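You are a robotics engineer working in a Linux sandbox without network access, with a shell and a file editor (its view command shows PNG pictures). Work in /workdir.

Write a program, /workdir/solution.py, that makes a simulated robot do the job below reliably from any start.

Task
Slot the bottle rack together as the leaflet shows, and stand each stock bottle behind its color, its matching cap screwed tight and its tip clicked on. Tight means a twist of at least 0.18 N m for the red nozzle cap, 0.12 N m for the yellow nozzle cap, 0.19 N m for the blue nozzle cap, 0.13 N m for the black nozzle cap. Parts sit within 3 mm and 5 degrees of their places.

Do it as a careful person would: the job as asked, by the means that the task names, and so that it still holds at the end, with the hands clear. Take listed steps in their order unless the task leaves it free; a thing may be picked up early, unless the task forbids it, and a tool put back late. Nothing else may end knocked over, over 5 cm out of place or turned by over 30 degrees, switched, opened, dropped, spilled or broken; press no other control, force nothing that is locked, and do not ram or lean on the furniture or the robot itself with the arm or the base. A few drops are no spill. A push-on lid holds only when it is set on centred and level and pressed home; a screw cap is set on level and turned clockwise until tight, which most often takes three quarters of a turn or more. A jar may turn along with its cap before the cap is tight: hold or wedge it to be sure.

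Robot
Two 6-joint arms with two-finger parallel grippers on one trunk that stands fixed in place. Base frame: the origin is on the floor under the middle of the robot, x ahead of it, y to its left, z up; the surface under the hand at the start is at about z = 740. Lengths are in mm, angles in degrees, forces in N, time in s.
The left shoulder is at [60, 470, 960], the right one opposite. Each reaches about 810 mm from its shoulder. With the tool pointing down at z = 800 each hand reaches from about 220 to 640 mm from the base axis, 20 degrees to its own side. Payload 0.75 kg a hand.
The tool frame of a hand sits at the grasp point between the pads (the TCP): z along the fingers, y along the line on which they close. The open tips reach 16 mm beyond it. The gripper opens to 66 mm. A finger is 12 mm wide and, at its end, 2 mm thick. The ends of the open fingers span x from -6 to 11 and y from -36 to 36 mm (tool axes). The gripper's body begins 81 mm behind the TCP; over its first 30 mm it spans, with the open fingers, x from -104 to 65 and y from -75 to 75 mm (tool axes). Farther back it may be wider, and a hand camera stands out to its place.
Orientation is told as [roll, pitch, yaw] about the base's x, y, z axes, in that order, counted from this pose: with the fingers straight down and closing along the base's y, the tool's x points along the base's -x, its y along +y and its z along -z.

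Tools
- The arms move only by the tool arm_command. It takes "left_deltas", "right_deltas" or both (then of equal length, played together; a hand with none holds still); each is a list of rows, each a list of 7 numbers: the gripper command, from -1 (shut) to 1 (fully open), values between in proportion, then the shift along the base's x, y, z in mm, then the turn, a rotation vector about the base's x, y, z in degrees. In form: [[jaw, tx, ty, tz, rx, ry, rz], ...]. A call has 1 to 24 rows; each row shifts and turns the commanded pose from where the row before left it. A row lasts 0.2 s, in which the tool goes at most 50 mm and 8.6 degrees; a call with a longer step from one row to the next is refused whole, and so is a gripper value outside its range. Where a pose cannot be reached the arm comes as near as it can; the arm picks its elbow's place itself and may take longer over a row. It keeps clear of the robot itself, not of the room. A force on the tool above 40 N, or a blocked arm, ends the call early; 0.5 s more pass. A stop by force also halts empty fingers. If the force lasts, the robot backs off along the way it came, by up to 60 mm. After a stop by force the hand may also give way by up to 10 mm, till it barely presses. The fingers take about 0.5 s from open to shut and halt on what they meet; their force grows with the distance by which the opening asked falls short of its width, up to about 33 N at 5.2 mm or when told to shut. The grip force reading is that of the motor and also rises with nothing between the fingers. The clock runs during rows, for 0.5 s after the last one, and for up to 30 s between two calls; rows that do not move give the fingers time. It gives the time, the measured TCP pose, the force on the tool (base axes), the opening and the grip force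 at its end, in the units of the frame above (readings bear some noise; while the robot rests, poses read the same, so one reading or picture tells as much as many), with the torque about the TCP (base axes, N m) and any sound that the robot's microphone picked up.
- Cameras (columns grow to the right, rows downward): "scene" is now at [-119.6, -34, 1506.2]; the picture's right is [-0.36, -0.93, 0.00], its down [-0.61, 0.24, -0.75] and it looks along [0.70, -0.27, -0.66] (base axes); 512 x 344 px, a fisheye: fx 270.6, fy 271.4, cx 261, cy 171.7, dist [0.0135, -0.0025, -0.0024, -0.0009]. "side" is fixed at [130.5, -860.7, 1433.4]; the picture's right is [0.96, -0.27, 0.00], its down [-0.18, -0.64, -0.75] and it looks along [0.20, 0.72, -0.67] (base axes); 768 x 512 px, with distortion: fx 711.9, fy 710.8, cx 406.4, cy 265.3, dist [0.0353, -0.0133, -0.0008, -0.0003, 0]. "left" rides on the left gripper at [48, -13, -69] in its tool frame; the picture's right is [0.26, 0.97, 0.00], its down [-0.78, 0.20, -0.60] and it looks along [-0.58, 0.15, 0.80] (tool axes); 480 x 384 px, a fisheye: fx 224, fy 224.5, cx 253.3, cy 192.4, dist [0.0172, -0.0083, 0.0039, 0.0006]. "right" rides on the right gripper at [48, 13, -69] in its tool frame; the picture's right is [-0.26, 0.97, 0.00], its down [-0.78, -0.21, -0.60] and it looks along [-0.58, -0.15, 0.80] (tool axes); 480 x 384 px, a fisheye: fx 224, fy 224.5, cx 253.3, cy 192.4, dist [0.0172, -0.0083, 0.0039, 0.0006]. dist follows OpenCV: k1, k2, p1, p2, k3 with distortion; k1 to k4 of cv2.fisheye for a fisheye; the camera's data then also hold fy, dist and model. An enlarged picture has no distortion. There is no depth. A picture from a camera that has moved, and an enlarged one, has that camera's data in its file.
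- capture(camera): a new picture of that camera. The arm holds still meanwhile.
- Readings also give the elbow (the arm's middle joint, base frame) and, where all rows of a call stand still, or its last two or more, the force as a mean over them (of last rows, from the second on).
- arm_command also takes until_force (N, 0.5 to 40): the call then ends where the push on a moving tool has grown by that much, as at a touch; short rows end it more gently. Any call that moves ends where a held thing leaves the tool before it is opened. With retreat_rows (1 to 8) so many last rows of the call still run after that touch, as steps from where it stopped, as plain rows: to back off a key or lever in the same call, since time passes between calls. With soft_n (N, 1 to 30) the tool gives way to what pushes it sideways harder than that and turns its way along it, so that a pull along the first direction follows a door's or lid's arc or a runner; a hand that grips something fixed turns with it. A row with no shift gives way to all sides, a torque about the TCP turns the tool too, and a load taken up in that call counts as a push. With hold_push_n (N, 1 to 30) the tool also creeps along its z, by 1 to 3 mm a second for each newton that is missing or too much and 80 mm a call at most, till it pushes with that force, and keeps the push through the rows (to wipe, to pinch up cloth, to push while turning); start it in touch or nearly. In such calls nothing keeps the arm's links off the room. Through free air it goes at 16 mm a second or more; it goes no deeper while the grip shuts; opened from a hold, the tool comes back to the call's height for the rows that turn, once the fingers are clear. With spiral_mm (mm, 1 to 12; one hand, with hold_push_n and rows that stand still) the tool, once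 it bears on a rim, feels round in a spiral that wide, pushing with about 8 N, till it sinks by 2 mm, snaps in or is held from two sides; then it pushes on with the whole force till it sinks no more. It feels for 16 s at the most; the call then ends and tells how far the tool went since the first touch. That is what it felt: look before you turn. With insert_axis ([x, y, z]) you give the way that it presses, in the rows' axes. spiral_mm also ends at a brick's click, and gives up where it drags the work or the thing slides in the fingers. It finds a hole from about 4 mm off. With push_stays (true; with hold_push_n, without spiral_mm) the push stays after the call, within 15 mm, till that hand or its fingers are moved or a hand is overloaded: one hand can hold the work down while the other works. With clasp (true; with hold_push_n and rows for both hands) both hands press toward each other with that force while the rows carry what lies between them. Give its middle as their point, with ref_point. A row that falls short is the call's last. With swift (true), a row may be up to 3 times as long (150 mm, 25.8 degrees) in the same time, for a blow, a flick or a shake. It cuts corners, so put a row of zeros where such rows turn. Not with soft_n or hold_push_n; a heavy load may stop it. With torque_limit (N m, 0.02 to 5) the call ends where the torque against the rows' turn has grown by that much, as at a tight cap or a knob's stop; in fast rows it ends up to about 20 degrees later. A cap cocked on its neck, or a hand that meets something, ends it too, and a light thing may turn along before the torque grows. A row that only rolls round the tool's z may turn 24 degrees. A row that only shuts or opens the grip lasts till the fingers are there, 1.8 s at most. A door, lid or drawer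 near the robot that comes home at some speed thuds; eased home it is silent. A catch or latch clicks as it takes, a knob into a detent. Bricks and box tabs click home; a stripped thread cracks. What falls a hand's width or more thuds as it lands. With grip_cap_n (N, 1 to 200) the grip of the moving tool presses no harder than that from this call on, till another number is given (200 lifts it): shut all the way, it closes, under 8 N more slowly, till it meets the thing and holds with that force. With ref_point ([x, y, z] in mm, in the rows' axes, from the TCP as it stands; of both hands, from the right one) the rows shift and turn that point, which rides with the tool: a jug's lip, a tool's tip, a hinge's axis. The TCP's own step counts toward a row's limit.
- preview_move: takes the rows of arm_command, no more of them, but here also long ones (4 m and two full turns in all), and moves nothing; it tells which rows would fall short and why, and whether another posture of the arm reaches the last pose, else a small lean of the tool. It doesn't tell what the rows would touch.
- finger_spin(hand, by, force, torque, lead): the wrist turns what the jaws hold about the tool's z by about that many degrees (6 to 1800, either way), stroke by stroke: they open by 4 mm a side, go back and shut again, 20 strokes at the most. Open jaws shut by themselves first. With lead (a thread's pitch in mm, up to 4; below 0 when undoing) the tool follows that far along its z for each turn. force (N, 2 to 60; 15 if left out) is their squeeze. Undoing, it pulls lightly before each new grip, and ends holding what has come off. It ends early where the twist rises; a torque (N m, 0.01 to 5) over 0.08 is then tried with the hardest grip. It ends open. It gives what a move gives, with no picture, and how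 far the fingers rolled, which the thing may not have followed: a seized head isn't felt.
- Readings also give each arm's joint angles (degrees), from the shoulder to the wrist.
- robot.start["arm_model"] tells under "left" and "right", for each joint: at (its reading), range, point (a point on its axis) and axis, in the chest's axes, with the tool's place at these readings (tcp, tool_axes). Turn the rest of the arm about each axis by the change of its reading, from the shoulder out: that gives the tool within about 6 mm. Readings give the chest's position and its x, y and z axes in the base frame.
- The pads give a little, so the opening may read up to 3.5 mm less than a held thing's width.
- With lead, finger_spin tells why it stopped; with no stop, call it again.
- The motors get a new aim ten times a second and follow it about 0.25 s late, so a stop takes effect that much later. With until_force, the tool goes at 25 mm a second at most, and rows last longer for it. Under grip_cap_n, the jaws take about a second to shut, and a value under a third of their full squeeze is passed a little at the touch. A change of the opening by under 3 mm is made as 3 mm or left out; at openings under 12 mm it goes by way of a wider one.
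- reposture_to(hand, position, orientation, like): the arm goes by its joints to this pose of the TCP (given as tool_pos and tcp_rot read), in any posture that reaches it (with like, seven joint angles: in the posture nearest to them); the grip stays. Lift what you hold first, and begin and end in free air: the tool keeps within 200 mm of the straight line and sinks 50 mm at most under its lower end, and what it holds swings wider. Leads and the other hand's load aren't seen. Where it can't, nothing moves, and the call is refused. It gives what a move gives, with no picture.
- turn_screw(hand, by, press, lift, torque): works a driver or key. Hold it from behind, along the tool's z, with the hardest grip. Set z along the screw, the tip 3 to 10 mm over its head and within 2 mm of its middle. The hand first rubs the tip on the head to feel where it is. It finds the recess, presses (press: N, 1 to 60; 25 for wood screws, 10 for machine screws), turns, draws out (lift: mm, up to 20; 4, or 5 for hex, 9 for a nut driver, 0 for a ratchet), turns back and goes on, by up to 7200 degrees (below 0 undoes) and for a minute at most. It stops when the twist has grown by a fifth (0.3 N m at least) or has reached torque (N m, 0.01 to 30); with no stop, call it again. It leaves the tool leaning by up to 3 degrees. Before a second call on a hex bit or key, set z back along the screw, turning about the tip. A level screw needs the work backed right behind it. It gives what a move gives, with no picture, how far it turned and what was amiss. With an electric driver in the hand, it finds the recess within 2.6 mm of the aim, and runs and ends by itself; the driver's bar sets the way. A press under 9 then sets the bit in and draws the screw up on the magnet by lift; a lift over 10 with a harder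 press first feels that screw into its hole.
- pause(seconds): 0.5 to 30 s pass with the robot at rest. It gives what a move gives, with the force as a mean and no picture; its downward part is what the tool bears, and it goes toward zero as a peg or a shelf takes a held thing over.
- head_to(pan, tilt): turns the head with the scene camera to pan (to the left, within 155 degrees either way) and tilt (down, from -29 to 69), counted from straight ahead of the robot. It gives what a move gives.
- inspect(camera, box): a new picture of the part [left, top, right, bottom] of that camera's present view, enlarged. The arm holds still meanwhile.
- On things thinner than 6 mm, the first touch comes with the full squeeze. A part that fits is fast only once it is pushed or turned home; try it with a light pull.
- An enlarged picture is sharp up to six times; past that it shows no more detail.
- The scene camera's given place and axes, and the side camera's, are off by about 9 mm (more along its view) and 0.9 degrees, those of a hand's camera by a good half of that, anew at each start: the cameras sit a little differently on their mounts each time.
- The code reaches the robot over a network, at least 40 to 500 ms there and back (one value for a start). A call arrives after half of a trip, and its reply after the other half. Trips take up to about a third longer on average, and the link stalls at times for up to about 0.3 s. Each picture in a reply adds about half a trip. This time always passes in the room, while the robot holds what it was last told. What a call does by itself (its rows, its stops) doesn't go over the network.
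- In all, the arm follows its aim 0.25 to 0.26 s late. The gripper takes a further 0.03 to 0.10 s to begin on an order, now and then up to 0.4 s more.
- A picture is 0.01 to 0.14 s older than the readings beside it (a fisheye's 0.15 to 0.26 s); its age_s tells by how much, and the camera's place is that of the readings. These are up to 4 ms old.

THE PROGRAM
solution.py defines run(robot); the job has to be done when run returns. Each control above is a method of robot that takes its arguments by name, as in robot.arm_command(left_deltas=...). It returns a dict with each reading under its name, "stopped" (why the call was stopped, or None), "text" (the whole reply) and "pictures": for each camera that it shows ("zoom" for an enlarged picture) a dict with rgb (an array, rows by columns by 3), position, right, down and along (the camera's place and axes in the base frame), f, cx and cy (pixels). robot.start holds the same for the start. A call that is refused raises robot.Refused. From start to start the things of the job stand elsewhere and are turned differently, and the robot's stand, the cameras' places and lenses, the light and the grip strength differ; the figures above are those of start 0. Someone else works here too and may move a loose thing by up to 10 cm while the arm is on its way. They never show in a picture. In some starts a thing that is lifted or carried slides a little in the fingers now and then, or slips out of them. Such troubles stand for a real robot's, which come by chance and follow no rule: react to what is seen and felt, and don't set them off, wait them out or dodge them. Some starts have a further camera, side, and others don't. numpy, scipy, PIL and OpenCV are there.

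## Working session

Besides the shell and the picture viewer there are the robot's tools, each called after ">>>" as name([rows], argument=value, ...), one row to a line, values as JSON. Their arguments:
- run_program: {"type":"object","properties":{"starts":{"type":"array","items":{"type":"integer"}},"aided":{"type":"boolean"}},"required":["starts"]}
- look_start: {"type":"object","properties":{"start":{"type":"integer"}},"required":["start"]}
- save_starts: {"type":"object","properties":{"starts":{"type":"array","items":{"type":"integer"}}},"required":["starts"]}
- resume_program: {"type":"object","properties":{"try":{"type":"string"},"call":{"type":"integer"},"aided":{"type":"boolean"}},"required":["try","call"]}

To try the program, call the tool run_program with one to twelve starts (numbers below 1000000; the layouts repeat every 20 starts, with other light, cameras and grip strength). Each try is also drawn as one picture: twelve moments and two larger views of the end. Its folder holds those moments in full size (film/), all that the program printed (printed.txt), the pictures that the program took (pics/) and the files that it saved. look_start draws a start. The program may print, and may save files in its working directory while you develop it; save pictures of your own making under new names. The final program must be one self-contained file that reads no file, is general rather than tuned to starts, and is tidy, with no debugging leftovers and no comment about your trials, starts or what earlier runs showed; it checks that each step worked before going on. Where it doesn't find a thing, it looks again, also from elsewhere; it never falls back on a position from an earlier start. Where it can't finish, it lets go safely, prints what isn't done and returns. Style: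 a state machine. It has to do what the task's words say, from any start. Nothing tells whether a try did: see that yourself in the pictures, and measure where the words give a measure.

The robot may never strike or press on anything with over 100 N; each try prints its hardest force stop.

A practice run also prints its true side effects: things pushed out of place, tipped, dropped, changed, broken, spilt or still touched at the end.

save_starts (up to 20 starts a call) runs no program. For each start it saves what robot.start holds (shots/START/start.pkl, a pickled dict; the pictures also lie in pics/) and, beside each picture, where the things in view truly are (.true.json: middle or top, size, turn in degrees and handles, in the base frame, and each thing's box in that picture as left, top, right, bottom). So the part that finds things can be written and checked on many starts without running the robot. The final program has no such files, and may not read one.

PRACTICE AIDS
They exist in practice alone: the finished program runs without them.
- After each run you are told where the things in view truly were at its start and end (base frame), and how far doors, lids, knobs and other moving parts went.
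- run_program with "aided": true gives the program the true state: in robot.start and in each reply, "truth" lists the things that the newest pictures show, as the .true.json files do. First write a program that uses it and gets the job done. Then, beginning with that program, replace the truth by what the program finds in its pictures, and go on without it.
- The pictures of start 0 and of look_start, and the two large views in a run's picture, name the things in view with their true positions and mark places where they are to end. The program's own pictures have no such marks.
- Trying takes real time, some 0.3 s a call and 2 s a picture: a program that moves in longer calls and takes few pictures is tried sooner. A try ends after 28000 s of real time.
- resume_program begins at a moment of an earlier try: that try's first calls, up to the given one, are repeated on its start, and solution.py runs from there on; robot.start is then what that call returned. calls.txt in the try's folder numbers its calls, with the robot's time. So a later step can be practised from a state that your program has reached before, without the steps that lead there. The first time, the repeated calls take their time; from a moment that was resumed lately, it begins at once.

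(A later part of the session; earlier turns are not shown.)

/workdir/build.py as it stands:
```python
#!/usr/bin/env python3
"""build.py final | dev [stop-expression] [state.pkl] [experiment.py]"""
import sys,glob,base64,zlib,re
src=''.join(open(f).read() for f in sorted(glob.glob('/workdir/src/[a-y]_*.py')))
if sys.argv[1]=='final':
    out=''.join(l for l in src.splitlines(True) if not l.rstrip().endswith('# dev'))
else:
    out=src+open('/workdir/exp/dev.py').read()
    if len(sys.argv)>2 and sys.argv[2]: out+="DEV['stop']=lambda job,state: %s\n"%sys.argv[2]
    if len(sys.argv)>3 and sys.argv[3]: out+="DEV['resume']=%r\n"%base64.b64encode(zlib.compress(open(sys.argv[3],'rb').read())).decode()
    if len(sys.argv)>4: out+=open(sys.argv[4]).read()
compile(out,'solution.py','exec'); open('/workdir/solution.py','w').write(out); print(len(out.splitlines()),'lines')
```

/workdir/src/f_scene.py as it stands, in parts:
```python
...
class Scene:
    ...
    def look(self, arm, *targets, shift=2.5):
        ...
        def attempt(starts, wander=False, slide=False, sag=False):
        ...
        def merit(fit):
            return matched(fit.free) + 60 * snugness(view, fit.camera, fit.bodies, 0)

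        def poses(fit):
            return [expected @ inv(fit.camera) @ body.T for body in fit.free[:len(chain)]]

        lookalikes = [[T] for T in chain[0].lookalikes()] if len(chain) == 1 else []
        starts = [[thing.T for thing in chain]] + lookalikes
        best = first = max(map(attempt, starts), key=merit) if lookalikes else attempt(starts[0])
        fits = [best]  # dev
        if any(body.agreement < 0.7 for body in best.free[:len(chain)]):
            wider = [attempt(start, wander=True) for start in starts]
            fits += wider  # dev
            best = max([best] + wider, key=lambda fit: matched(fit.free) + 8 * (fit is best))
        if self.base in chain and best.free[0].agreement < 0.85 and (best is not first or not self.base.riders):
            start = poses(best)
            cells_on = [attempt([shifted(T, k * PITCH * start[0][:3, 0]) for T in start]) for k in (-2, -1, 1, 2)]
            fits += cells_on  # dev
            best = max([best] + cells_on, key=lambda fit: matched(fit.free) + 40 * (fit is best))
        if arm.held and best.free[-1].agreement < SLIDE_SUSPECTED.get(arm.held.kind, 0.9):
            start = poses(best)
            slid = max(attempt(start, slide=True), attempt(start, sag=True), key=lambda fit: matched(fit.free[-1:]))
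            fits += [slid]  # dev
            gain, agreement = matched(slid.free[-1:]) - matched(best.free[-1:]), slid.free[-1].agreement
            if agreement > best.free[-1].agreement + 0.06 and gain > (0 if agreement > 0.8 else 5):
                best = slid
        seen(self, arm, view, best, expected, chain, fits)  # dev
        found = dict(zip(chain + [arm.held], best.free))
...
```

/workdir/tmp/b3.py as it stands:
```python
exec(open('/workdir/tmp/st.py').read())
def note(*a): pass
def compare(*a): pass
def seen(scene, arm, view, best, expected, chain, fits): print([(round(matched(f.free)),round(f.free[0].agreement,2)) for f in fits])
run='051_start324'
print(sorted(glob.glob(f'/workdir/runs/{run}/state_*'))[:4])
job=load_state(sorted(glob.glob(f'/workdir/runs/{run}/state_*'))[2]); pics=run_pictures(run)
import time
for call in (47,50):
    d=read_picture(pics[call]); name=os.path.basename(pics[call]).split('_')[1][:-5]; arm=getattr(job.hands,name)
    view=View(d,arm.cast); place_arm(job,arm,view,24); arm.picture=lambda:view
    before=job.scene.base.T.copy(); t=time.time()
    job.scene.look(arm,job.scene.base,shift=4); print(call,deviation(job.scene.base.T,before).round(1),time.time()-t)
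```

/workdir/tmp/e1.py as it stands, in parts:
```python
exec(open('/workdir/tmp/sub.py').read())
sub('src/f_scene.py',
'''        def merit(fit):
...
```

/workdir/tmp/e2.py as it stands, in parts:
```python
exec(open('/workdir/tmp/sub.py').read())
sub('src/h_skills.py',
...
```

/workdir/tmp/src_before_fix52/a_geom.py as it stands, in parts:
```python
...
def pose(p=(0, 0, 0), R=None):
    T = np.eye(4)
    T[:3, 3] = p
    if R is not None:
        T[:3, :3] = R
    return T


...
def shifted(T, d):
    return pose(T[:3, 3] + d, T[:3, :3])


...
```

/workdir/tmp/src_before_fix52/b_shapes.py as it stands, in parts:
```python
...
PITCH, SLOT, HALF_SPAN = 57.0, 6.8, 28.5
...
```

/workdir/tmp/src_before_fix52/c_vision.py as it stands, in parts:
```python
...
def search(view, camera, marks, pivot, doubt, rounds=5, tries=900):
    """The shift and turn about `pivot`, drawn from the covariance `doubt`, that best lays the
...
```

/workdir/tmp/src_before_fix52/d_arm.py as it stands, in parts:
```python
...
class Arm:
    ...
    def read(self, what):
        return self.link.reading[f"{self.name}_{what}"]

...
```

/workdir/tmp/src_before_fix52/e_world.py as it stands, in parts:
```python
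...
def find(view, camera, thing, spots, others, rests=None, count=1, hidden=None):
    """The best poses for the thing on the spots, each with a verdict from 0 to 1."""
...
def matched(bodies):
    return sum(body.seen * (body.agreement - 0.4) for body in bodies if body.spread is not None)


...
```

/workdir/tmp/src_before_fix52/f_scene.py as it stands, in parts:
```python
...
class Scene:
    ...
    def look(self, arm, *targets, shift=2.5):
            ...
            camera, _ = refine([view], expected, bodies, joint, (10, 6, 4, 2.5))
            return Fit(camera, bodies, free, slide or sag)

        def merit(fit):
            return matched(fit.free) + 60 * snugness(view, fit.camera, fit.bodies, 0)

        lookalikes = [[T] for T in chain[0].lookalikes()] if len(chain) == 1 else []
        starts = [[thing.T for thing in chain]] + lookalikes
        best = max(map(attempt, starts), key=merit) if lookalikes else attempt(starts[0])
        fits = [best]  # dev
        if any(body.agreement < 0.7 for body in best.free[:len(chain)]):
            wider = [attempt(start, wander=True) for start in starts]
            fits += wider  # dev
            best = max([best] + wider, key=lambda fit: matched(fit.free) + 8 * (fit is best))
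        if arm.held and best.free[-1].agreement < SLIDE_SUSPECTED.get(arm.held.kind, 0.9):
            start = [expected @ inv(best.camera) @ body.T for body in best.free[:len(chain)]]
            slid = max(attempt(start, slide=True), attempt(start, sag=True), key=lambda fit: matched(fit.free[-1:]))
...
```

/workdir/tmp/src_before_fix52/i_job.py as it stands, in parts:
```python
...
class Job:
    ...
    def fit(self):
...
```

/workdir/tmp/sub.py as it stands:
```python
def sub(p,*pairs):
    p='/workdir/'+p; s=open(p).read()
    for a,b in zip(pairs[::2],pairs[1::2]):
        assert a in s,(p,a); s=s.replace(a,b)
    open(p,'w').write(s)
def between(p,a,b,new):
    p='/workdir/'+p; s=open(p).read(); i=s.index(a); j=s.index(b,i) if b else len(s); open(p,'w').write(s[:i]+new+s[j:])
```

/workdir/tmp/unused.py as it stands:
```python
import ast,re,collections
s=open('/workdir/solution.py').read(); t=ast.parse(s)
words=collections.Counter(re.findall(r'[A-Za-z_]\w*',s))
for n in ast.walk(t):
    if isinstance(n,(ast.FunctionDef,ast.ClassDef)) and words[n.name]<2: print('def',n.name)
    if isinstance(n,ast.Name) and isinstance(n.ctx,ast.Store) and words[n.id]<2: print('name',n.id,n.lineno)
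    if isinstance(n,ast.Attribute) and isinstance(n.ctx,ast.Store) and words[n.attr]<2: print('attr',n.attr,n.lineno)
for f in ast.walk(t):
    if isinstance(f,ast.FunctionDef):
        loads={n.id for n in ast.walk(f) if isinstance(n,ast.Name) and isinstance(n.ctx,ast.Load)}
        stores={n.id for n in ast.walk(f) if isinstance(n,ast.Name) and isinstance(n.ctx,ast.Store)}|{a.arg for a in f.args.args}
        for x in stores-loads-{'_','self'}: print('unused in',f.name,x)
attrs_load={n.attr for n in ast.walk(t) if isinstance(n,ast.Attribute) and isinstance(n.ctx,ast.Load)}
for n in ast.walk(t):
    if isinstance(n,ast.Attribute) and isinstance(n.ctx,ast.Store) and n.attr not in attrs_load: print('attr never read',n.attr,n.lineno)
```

```bash
cd /workdir; awk '/STATE TAKE slot in the rail/,/STATE CHECK slot in the rail/' runs/052_start344/log.txt | cut -c1-175 | grep -v "^\[3[2-9]. .*  go" | head -100
```

```text
[258 384] STATE TAKE slot in the rail 
[258 384] plan rail 0 left 1.8 6.0 [-8. 51. 60.  2. 68. -2.] [ 45.  41.  79.   1.  60. -79.] 0
[260 390]   look rail 0.94/181 [-0.1  0.9 -0.4  0.4 -0.2 -0.2] [98]
[262 392]   look rail 0.96/201 [-0.7  0.7 -2.2  0.7 -0.1  0.2] [112]
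[267 397]   shut rail 5.0 33.1
[269 400] STATE FIT slot in the rail 
[271 404]   look base 0.93/338 [ 1.6  0.2  0.3 -0.1 -0.3  0. ] | HELD 0.78/125 [ 0.4 -0.8 -2.5  0.7  1.5 -0.6] [228]
[271 404]   BIAS rail [ 1.1 -0.   0.2] [ 0.8  0.5 -2.3]
[272 407]   go 59.0 al3.0 ac1.5 ro6.0 [ 4.6  1.5 59.2  6.   0.2 -0.2] [7.7, -8.4, -2.8]
[273 407]   look base 0.91/328 [ 0.1 -0.1  1.  -0.1 -0.4 -0. ] | HELD 0.78/125 [ 0.9 -0.7 -2.9  0.6  1.9 -0.7] [214]
[273 407]   BIAS rail [ 0.5 -0.4 -0.5] [ 0.7  0.3 -3.3]
[273 407]   hover [ 3.9  1.5 58.9  6.1  0.5 -0.1]
[274 409]   go 46.5 al3.0 ac1.5 ro6.0 [ 4.7  2.4 48.9  6.1  0.2 -0.1] [-2.9, 1.1, 5.3]
[275 410]   go 45.4 al3.0 ac1.5 ro6.0 [ 4.4  2.8 48.7  6.2  0.2 -0.1] [-2.8, 1.3, 6.6]
[276 411]   go 45.2 al3.0 ac0.0 ro6.0 [ 4.3  2.9 48.8  6.2  0.1 -0.4] [6.2, -7.4, -1.6]
[277 412]   go 45.3 al3.0 ac-1.5 ro6.0 [ 4.1  1.1 48.1  6.3  0.1 -0.3] [5.6, -6.1, -1.6]
[278 414]   go 44.6 al3.0 ac-3.0 ro6.0 [ 3.9  0.1 47.7  6.3  0.1 -0.1] [8.1, -7.6, -1.0]
[279 415]   go 44.2 al3.0 ac-4.5 ro6.0 [ 4.2 -0.8 47.4  6.6 -0.   0.3] [7.1, -7.7, -0.9]
[280 416]   go 43.9 al3.0 ac-6.0 ro6.0 [ 4.4 -1.5 46.7  6.7 -0.1  0.3] [8.6, -8.1, -2.1]
[281 418]   wriggle 39.2 al4.4 [ 5.9 -0.1 39.3 -0.  -0.  -0.1] [-7.6, 7.2, 0.5]
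[282 419]   go 38.3 al3.0 [ 3.6 -0.9 36.2 -0.3  0.  -0.2] [-3.1, 1.7, 0.0]
[283 421]   wriggle 31.0 al2.5 pi5.0 [ 0.7  2.4 32.9  0.2  4.7  0.4] [7.4, -7.7, -1.3]
[284 421]   look base 0.88/297 [-0.1 -0.9  0.1 -0.  -0.2  0.2] | HELD 0.77/123 [ 1.1 -0.9 -3.   0.9  2.6 -0.3] [189]
[284 421]   BIAS rail [-0.1 -1.2 -0.1] [-0.3 -0.7 -3.1]
[285 423]   wriggle 25.0 al2.5 pi5.0 [-0.3  2.9 26.5  0.1  5.   0.1] [-6.8, 7.1, 1.8]
[286 424]   go 18.5 al2.5 pi5.0 [-0.8  4.  20.9  0.4  5.1  0.3] [1.1, 0.3, 5.0]
[287 426]   go 18.5 al-2.0 pi5.0 [-1.1  2.2 19.9  0.3  5.  -0.3] [3.5, -5.6, -2.9]
[288 428]   go 18.5 al-5.0 pi5.0 [-2.4  0.7 19.5  0.   5.  -0.4] [5.6, -6.1, -4.0]
[289 429]   go 18.5 al-8.0 pi5.0 [-2.5  0.3 19.9  0.   4.8 -0.6] [5.0, -8.3, -3.6]
[290 431]   go 13.0 al-3.0 pi3.0 [-1.1  2.3 20.6  0.5  3.2 -0.5] [-0.6, -1.2, 14.5]
[291 432]   go 13.0 al-3.0 pi1.0 [ 0.3  2.3 23.5  0.4  1.1 -0.6] [-1.6, 0.7, 16.2]
[292 433]   go 16.5 al-2.0 [ 0.9  3.5 25.7  0.7  0.2 -0.6] [1.7, -3.3, 3.2]
[293 434]   go 17.5 al-2.0 [ 0.5  4.9 25.9  1.  -0.  -0.5] [-1.7, 0.6, 0.1]
[294 435]   go 17.5 al-0.0 [ 0.9  5.5 25.6  0.9 -0.1  0.1] [-7.9, 7.2, 8.7]
[295 437]   go 17.5 al3.0 [ 1.   5.6 25.6  0.8 -0.1  0.1] [-7.2, 8.2, 9.2]
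[296 438]   go 17.5 al6.0 [ 1.2  5.6 25.6  0.9 -0.1  0.6] [-4.6, 7.0, 8.3]
[297 440]   go 17.5 al-0.0 [ 0.8  5.8 25.8  1.2  0.   0.1] [6.7, -8.1, 1.0]
[298 442]   go 17.5 al-3.0 [ 0.5  5.9 26.   1.3  0.  -0.1] [5.3, -6.4, 0.5]
[299 443]   go 17.5 al-6.0 [ 0.4  5.9 25.9  1.3 -0.1 -0.4] [5.7, -8.6, 1.1]
[300 446]   wriggle 31.0 al2.5 pi5.0 [ 2.   2.8 30.2 -0.1  4.7  0.3] [5.4, -4.7, -6.1]
[301 446]   look base 0.86/277 [-1.6 -0.3  5.7  1.5  0.1  0. ] | HELD 0.75/126 [ 1.9 -0.8 -4.2  0.8  3.4 -0.5] [172]
[301 446]   BIAS rail [ 0.2  0.1 -0.1] [ 0.5  0.6 -4.2]
[302 447]   wriggle 25.0 al2.5 pi5.0 [-1.1  2.5 23.6 -0.1  5.1  0.6] [-6.8, 9.8, 0.7]
[303 449]   go 18.5 al2.5 pi5.0 [ 0.1  2.1 18.9 -0.1  4.8  0.6] [-0.2, 2.4, 3.7]
[304 450]   go 18.5 al-2.0 pi5.0 [-0.3  1.6 18.7  0.1  4.9  0. ] [4.5, -6.2, -3.4]
[305 452]   go 18.5 al-5.0 pi5.0 [-0.4  0.8 18.8  0.   4.9 -0.3] [2.1, -4.3, -3.8]
[306 454]   go 18.5 al-8.0 pi5.0 [-0.7  0.7 19.   0.   4.9 -0.4] [2.3, -4.6, -4.1]
[307 455]   go 13.0 al-3.0 pi3.0 [-0.7  3.5 16.7  0.2  2.9 -0. ] [0.0, -1.2, 6.8]
[308 456]   go 13.0 al-3.0 pi1.0 [ 0.4  3.4 19.1  0.2  1.1 -0.3] [0.8, -4.1, 11.5]
[309 457]   go 16.5 al-2.0 [ 0.8  4.  20.9  0.6 -0.  -0.4] [7.2, -8.7, -0.6]
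[310 458]   go 17.4 al-2.0 [ 0.6  3.7 21.   0.6 -0.  -0.3] [3.1, -5.3, -3.7]
[311 460]   go 17.5 al-0.0 [ 0.9  3.6 20.8  0.4 -0.2  0.1] [-5.9, 6.5, 2.8]
[312 461]   go 17.3 al3.0 [ 1.2  3.5 20.7  0.1 -0.2  0.2] [-7.9, 9.5, 3.9]
[313 462]   go 17.2 al6.0 [ 1.3  3.3 20.8  0.1 -0.1  0.4] [-4.4, 7.3, 3.7]
[314 465]   go 17.3 al-0.0 [ 1.1  3.4 20.6  0.3 -0.2 -0.1] [5.3, -6.9, -1.2]
[315 466]   go 17.1 al-3.0 [ 0.7  3.6 20.6  0.4 -0.2 -0.4] [4.1, -7.0, -1.0]
[316 468]   go 17.1 al-6.0 [ 0.5  3.6 20.7  0.4 -0.3 -0.5] [0.8, -4.9, -1.1]
[317 470]   wriggle 31.0 al2.5 pi5.0 [ 2.2  1.3 27.6 -0.3  4.9  0.2] [1.4, 0.0, -7.1]
[318 470]   look base 0.82/289 [-3.5  3.9  2.6  0.7  0.4  0.3] | HELD 0.73/128 [ 1.9 -0.6 -3.5  0.7  3.5 -0.4] [163]
[318 470]   BIAS rail [ 5.6 -1.3 -1.8] [ 5.8 -1.  -5.2]
[319 472]   wriggle 25.0 al2.5 pi5.0 [ 3.8  3.5 26.   0.4  4.7 -0. ] [8.0, -10.0, -2.7]
[334 496]   wriggle 31.0 al2.5 pi5.0 [ 1.5  2.2 32.1 -0.2  4.6  0.1] [-1.6, 3.1, -6.5]
[335 496]   look base 0.87/272 [-7.  -2.3  9.   2.   0.6 -0.4] | HELD 0.75/126 [ 2.  -0.9 -5.2  1.1  3.9 -0.4] [63, 171]
[335 496]   BIAS rail [-4.4 -1.2 -0.9] [-4.1 -0.6 -6.1]
[336 498]   wriggle 25.0 al2.5 pi5.0 [-2.4  5.7 25.2  0.2  4.6  0.6] [-2.7, 3.9, 0.0]
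[351 521]   wriggle 31.0 al2.5 pi5.0 [ 1.5  0.2 26.8 -0.8  4.8  0.1] [2.5, -0.9, -8.3]
[352 521]   look base 0.88/282 [-8.4  3.   5.7  1.7  1.3  0.1] | HELD 0.75/123 [ 2.5 -0.6 -4.4  0.7  3.8 -0.5] [179]
[352 521]   BIAS rail [ 0.1 -1.2 -1.4] [ 0.8 -0.9 -5.7]
[353 524]   wriggle 25.0 al2.5 pi5.0 [-0.6  3.6 24.6  0.2  4.9  0.3] [9.9, -7.8, -5.5]
[368 546]   wriggle 31.0 al2.5 pi5.0 [ 1.9  1.8 27.4 -0.6  5.1  0.2] [0.6, 1.4, -7.5]
[369 546]   look base 0.83/347 [31.4 56.8  8.2  2.4  1.6  0.3] | HELD 0.74/126 [ 2.5 -0.5 -4.1  0.7  4.2 -0.4] [46, 88, 171, 191, 138, 78]
[370 553]   wriggle 25.0 al2.5 pi5.0 [ 7.7 -0.4 23.4 -0.1  4.9 -0.8] [8.0, -8.3, -4.6]
[385 578]   wriggle 31.0 al2.5 pi5.0 [ 2.  -1.  28.1 -0.7  4.4  0.1] [1.6, 0.1, -8.9]
[386 578]   look base 0.86/281 [-18.1  -3.3   5.    1.4   1.3  -1.1] | HELD 0.73/127 [ 3.  -0.6 -5.7  0.6  4.6 -0.5] [-55, 173]
[386 578]   BIAS rail [-10.   -0.7   0.2] [-9.1 -0.5 -5.4]
[387 581]   wriggle 25.0 al2.5 pi5.0 [-1.8  4.1 25.5  0.3  5.   0.5] [10.2, -6.5, -4.1]
[400 600]   go 17.5 al-3.0 [-0.2  3.  20.7  0.4 -0.1 -0.4] [6.6, -6.0, -2.5]
[401 602]   go 17.2 al-6.0 [-0.7  2.5 20.4  0.4 -0.2 -0.6] [2.7, -5.3, -2.4]
[401 602] STATE RECOVER slot in the rail the rail's notches do not catch the dividers
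[403 604] STATE FIT slot in the rail 
[405 605]   look base 0.95/339 [-12.5  -3.   -0.1  -0.   -0.1  -0.2] | HELD 0.72/122 [ 2.8 -0.2 -5.7  0.2  5.  -0.4] [225]
[405 605]   BIAS rail [ 0.  -0.2 -0.7] [ 1.1 -0.2 -6.3]
[406 608]   go 59.0 al3.0 ac-1.5 ro-6.0 [ 2.1 -1.9 59.7 -6.1 -0.  -0.1] [-5.9, 6.3, 0.3]
[407 608]   look base 0.86/305 [-0.5 -0.2 -0.3  0.1 -0.2 -0.1] | HELD 0.69/127 [ 2.6 -0.5 -4.7  0.6  4.1 -0.4] [177]
[407 608]   BIAS rail [-0.1  0.1 -1.2] [ 1.2 -0.1 -5.8]
[409 610]   hover [ 2.3 -1.2 56.7 -6.1 -0.8  0.1]
[410 612]   go 46.5 al3.0 ac-1.5 ro-6.0 [ 2.4 -1.  45.9 -6.   0.   0.2] [-0.8, 1.9, 2.9]
[411 614]   go 42.4 al3.0 ac-1.5 ro-6.0 [ 2.3 -0.9 42.  -5.9  0.   0.2] [-2.9, 1.2, 2.9]
[412 615]   go 41.0 al3.0 [ 2.4 -0.5 40.4 -0.1  0.   0.3] [7.1, -5.9, -3.4]
[413 617]   wriggle 31.0 al2.5 pi5.0 [ 2.8  0.4 31.2 -0.   5.1  0.3] [-5.5, 6.4, 0.8]
[414 617]   look base 0.88/283 [ 0.  -0.   0.1 -0.1 -0.1 -0. ] | HELD 0.74/125 [ 2.7 -0.3 -5.4  0.3  4.6 -0.4] [177]
[414 617]   BIAS rail [ 0.1 -0.5 -0.7] [ 0.7 -0.3 -6. ]
[415 619]   wriggle 25.0 al2.5 pi5.0 [ 4.4  0.5 27.2  0.1  5.1  0.1] [5.1, -5.8, -2.6]
[416 620]   go 18.5 al2.5 pi5.0 [ 4.2  0.7 19.8  0.3  5.1  0.1] [0.3, -0.5, 5.1]
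[417 622]   go 18.5 al-2.0 pi5.0 [ 2.9 -0.4 19.5  0.1  4.9 -0.1] [2.4, -4.8, -3.5]
[418 623]   go 18.5 al-5.0 pi5.0 [-1.5 -0.  19.6  0.1  5.  -0. ] [2.6, -3.7, -2.5]
[419 625]   go 18.5 al-8.0 pi5.0 [-1.8 -0.1 19.8  0.1  4.9 -0.1] [1.6, -4.3, -3.3]
[420 626]   go 13.0 al-3.0 pi3.0 [-1.1  0.5 13.6 -0.1  3.1 -0. ] [0.0, -2.1, 2.7]
[421 628]   go 13.0 al-3.0 pi1.0 [-1.2 -0.2 13.2 -0.1  1.1 -0.2] [-1.7, -0.2, 2.6]
[422 628]   go 16.5 al-2.0 [-1.3 -0.7 15.3 -0.4  0.1 -0.3] [2.9, -3.8, -5.4]
```

```bash
cd /workdir; cat > tmp/r1.py <<'E'
import re,glob,numpy as np
for f in sorted(glob.glob('runs/05[0-2]_start*/log.txt')):
    L=open(f).read()
    m=re.search(r'STATE FIT slot in the rail(.*?)STATE CHECK slot in the rail',L,re.S)
    if not m: continue
    s=m[1]; n=len(re.findall('wriggle 31.0',s))
    sw=re.findall(r'go 18.5 al(\S+) pi\S+ \[\s*(\S+)\s+(\S+)\s+(\S+)',s)[:4]
    sg=np.sign(float(sw[0][0])); b=re.findall(r'BIAS rail \[\s*(\S+)',s)
    print(f[5:17],n,[round(float(x[1])*sg,1) for x in sw],[float(x[3]) for x in sw],'ac',sw[0][2],'bias',b[2] if len(b)>2 else None)
print('jumps')
for f in sorted(glob.glob('runs/0[3-5]*_start*/log.txt')):
    L=open(f).read(); i=L.find('STATE CHECK slot in divider')
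    if i<0: continue
    for m in re.finditer(r'(\[\d+ \d+\])   look base (\S+) \[\s*(\S+)\s+(\S+)',L[i:]):
        if np.hypot(float(m[3]),float(m[4]))>9: print(f[5:17],m[0])
E
python tmp/r1.py
```

```text
050_start269 1 [np.float64(0.7), np.float64(-1.9), np.float64(-2.3), np.float64(-2.1)] [19.5, 17.4, 17.1, 17.4] ac 0.7 bias 0.2
050_start279 1 [np.float64(1.6), np.float64(0.1), np.float64(-1.7), np.float64(-2.1)] [19.2, 18.4, 17.8, 16.8] ac 0.9 bias 0.3
050_start283 1 [np.float64(-0.4), np.float64(-1.5), np.float64(-2.5), np.float64(-2.6)] [18.6, 18.0, 18.1, 18.3] ac 0.2 bias -0.5
050_start301 1 [np.float64(3.3), np.float64(0.1), np.float64(-2.2), np.float64(-2.7)] [19.7, 19.0, 18.6, 18.3] ac 0.4 bias -0.5
050_start304 1 [np.float64(2.4), np.float64(-0.4), np.float64(-1.3), np.float64(-1.3)] [18.9, 19.1, 19.4, 19.8] ac 0.5 bias 1.2
050_start307 1 [np.float64(-2.5), np.float64(-0.4), np.float64(-3.2), np.float64(-6.6)] [21.5, 18.5, 18.5, 18.0] ac 1.7 bias -0.4
050_start310 2 [np.float64(1.4), np.float64(0.9), np.float64(-1.0), np.float64(-3.1)] [19.7, 19.6, 19.1, 18.7] ac 0.8 bias 1.9
050_start312 2 [np.float64(-0.3), np.float64(-0.2), np.float64(-0.3), np.float64(-1.4)] [21.6, 21.5, 21.4, 21.3] ac -0. bias -0.6
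050_start313 1 [np.float64(1.2), np.float64(-0.3), np.float64(-1.5), np.float64(-2.6)] [20.0, 19.2, 18.9, 18.5] ac 0.5 bias -0.
050_start316 1 [np.float64(0.4), np.float64(-1.2), np.float64(-3.1), np.float64(-5.4)] [20.4, 18.5, 18.5, 17.8] ac 0.2 bias 0.1
050_start318 1 [np.float64(2.0), np.float64(0.6), np.float64(-0.1), np.float64(-2.9)] [18.8, 17.9, 17.8, 17.5] ac -0.4 bias 0.2
050_start323 1 [np.float64(-0.1), np.float64(-0.4), np.float64(-1.3), np.float64(-1.6)] [21.4, 17.4, 18.0, 18.5] ac 1.9 bias 0.3
051_start316 1 [np.float64(0.8), np.float64(-0.4), np.float64(-2.2), np.float64(-2.4)] [19.2, 18.5, 18.8, 18.9] ac 0.7 bias 0.7
051_start325 1 [np.float64(1.8), np.float64(-0.5), np.float64(-2.7), np.float64(-4.4)] [20.8, 19.3, 18.0, 18.0] ac 0.1 bias -0.3
051_start326 1 [np.float64(2.5), np.float64(0.9), np.float64(-1.7), np.float64(-2.7)] [20.5, 19.0, 18.8, 17.7] ac 0.7 bias -0.7
051_start327 1 [np.float64(2.8), np.float64(0.3), np.float64(-2.4), np.float64(-3.4)] [19.9, 19.6, 17.8, 18.0] ac 0.1 bias 0.6
051_start328 1 [np.float64(2.9), np.float64(2.4), np.float64(-2.1), np.float64(-2.2)] [20.5, 19.3, 18.8, 18.9] ac 2.9 bias 0.3
051_start329 1 [np.float64(1.1), np.float64(-0.5), np.float64(-1.1), np.float64(-2.4)] [18.7, 17.6, 18.1, 17.5] ac -0.1 bias 0.9
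051_start330 1 [np.float64(2.3), np.float64(-0.4), np.float64(-1.9), np.float64(-2.9)] [20.5, 18.6, 18.0, 17.2] ac 0.4 bias -0.8
051_start331 1 [np.float64(3.3), np.float64(-0.9), np.float64(-1.7), np.float64(-2.6)] [19.2, 18.7, 18.6, 17.8] ac -0.3 bias 0.7
051_start332 1 [np.float64(1.1), np.float64(-1.1), np.float64(-1.3), np.float64(-2.1)] [19.4, 17.9, 17.8, 17.1] ac 1.4 bias 0.5
051_start333 1 [np.float64(2.0), np.float64(0.8), np.float64(-1.7), np.float64(-2.8)] [19.8, 19.0, 17.3, 16.9] ac 0. bias 0.3
051_start334 1 [np.float64(1.7), np.float64(1.0), np.float64(-2.2), np.float64(-2.5)] [19.4, 18.9, 18.5, 18.5] ac -0. bias -0.9
052_start324 1 [np.float64(-2.8), np.float64(-2.8), np.float64(-3.6), np.float64(-4.3)] [20.6, 20.2, 20.3, 20.6] ac 4.6 bias -0.1
052_start325 1 [np.float64(1.9), np.float64(-1.3), np.float64(-1.8), np.float64(-4.9)] [20.0, 18.9, 19.1, 18.7] ac 0.3 bias 0.5
052_start335 1 [np.float64(1.0), np.float64(-0.4), np.float64(-1.6), np.float64(-4.0)] [19.4, 17.5, 17.5, 17.2] ac -0.3 bias 0.4
052_start336 1 [np.float64(2.1), np.float64(-0.2), np.float64(-1.1), np.float64(-2.3)] [18.9, 17.3, 17.2, 17.1] ac 0.6 bias 1.2
052_start337 1 [np.float64(0.1), np.float64(-0.1), np.float64(-1.0), np.float64(-1.2)] [21.6, 21.5, 21.4, 21.4] ac 2.7 bias 2.7
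052_start338 1 [np.float64(2.6), np.float64(0.8), np.float64(-1.5), np.float64(-2.6)] [20.3, 19.6, 17.6, 18.0] ac 0.9 bias 0.1
052_start339 1 [np.float64(2.7), np.float64(1.3), np.float64(-1.7), np.float64(-2.4)] [18.7, 18.1, 17.6, 17.6] ac 0.6 bias -0.3
052_start340 1 [np.float64(1.7), np.float64(0.5), np.float64(0.4), np.float64(-1.2)] [19.0, 17.3, 17.1, 17.3] ac -0.2 bias -0.5
052_start341 1 [np.float64(3.0), np.float64(0.1), np.float64(-2.4), np.float64(-2.8)] [18.1, 18.4, 18.1, 17.4] ac 0.7 bias -0.6
052_start342 1 [np.float64(2.6), np.float64(0.8), np.float64(-1.1), np.float64(-3.4)] [19.1, 17.3, 17.4, 16.7] ac -0.6 bias 1.9
052_start343 1 [np.float64(0.0), np.float64(-0.6), np.float64(-1.4), np.float64(-1.6)] [22.5, 21.4, 20.8, 20.4] ac 3.4 bias 1.6
052_start344 8 [np.float64(-0.8), np.float64(-1.1), np.float64(-2.4), np.float64(-2.5)] [20.9, 19.9, 19.5, 19.9] ac 4. bias -0.1
jumps
034_start203 [696 1071]   look base 0.08/26 [-9.2 23.1
041_start220 [438 779]   look base 0.41/103 [-11.   17.4
041_start220 [465 828]   look base 0.95/85 [-10.9  17.3
052_start344 [369 546]   look base 0.83/347 [31.4 56.8
052_start344 [386 578]   look base 0.86/281 [-18.1  -3.3
052_start344 [405 605]   look base 0.95/339 [-12.5  -3.
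```

```bash
cd /workdir; cat > tmp/e3.py <<'E'
exec(open('/workdir/tmp/sub.py').read())
sub('src/f_scene.py',
'''        best = first = max(map''','''        best = max(map''',
'''        if self.base in chain and best.free[0].agreement < 0.85 and (best is not first or not self.base.riders):
            start = poses(best)
            cells_on = [attempt([shifted(T, k * PITCH * start[0][:3, 0]) for T in start]) for k in (-2, -1, 1, 2)]
            fits += cells_on  # dev
            best = max([best] + cells_on, key=lambda fit: matched(fit.free) + 40 * (fit is best))
''','''        if chain == [self.base] and not self.base.riders and best.free[0].agreement < 0.85:
            by_cells = [attempt([poses(best)[0] @ pose((k * PITCH, 0, 0))]) for k in range(-2, 3)]
            fits += by_cells  # dev
            best = max(by_cells, key=lambda fit: matched(fit.free) + 40 * (fit is by_cells[2]))
''')
E
python tmp/e3.py; export OMP_NUM_THREADS=1 OPENBLAS_NUM_THREADS=1; python tmp/b3.py; grep -h "look base" runs/05[0-2]*/log.txt | grep -c "\[[-0-9]*, [-0-9]*, [-0-9]*, [-0-9]*, [-0-9]*.*\]$"; for f in runs/052*/log.txt; do awk '/STATE CHECK slot in divider/{exit} /look base/' $f | grep "\[[-0-9]*, [-0-9]*, [-0-9]*, [-0-9]*, [-0-9]*.*\]$" | sed 's/\[[^]]*\] | HELD.*\] \[/[/' | cut -c1-110; done
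```

```text
['/workdir/runs/051_start324/state_0000.pkl', '/workdir/runs/051_start324/state_0036.pkl', '/workdir/runs/051_start324/state_0040.pkl', '/workdir/runs/051_start324/state_0043.pkl']
[(-94, np.float64(0.21)), (40, np.float64(0.49)), (-10, np.float64(0.36)), (32, np.float64(0.49)), (114, np.float64(0.66)), (256, np.float64(0.84)), (188, np.float64(0.77))]
47 [-33.4  39.1  -0.   -0.   -0.3   2.4] 0.9841208457946777
[(343, np.float64(0.96))]
50 [ 0.5 -0.2 -0.  -0.   0.1  0.1] 0.18431520462036133
23
[70 155]   look base 0.84/433 [234, 43, 133, 190, 110]
[76 168]   look base 0.84/426 [232, 55, 140, 183, 108]
[111 221]   look base 0.83/426 [227, 48, 138, 184, 110]
[38 111]   look base 0.31/566 [-30.7 -14.8  -0.2   0.2   0.2   6. ] [-211, -51, -66, -67, -33, -21]
[46 127]   look base 0.80/676 [-0.6  0.2 -0.9  0.1  0.1  0. ] [269, 40, 135, 172, 126]
[79 173]   look base 0.79/495 [-0.8  0.6 -0.3  0.1  0.1  0.1] | HELD 0.94/51 [3.  0.3 4.  0.2 3.7 0.4] SLID [2
[38 104]   look base 0.44/532 [-18.6   7.4  -0.3  -0.2   0.4  -1.1] [-35, 21, -29, 7, 20, 15]
[46 119]   look base 0.87/544 [10.3 56.8 -0.1  0.2 -0.  -0. ] [185, 186, 37, 128, 257, 171]
```

```bash
cd /workdir; ./build.py final; awk 'length>120' solution.py | head; grep -n "note(\|# dev\|DEV\|truth\|pickle\|open(" solution.py | head; python tmp/unused.py; python -m pyflakes solution.py 2>&1 | head; sed -n 1,40p solution.py; cp solution.py tmp/final_v2.py
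```

```text
2819 lines
def choose
def shift_rack
def check
def recover
def finish
unused in outline eye
unused in camera view
python3.13: No module named pyflakes
"""Slots the bottle rack together, stands the bottles in it, screws their caps tight and clicks their tips on.

The parts are found by fitting solid models to the pictures: first from the head, then from the hand that is about
to touch them, so that each move is made relative to what that hand sees. `Job`, at the end, is the state machine.
Lengths are in mm, angles in degrees; poses are 4 x 4 matrices in the base frame unless said otherwise.
"""
import collections
import contextlib
import enum
import functools
import itertools
import math
import numpy as np
import cv2
from scipy.linalg import block_diag
from scipy.ndimage import median_filter
from scipy.spatial import ConvexHull
from scipy.spatial.transform import Rotation


# ---------------------------------------------------------------- geometry

DOWN = np.diag([-1.0, 1.0, -1.0])
UP = np.array([0.0, 0.0, 1.0])


def vec(*values):
    return np.array(values, float)


def unit(v):
    return np.asarray(v, float) / np.linalg.norm(v)


def turn(rotvec_deg):
    return cv2.Rodrigues(np.radians(np.asarray(rotvec_deg, float)))[0]


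def rotvec(R):
    return Rotation.from_matrix(R).as_rotvec(degrees=True)
```

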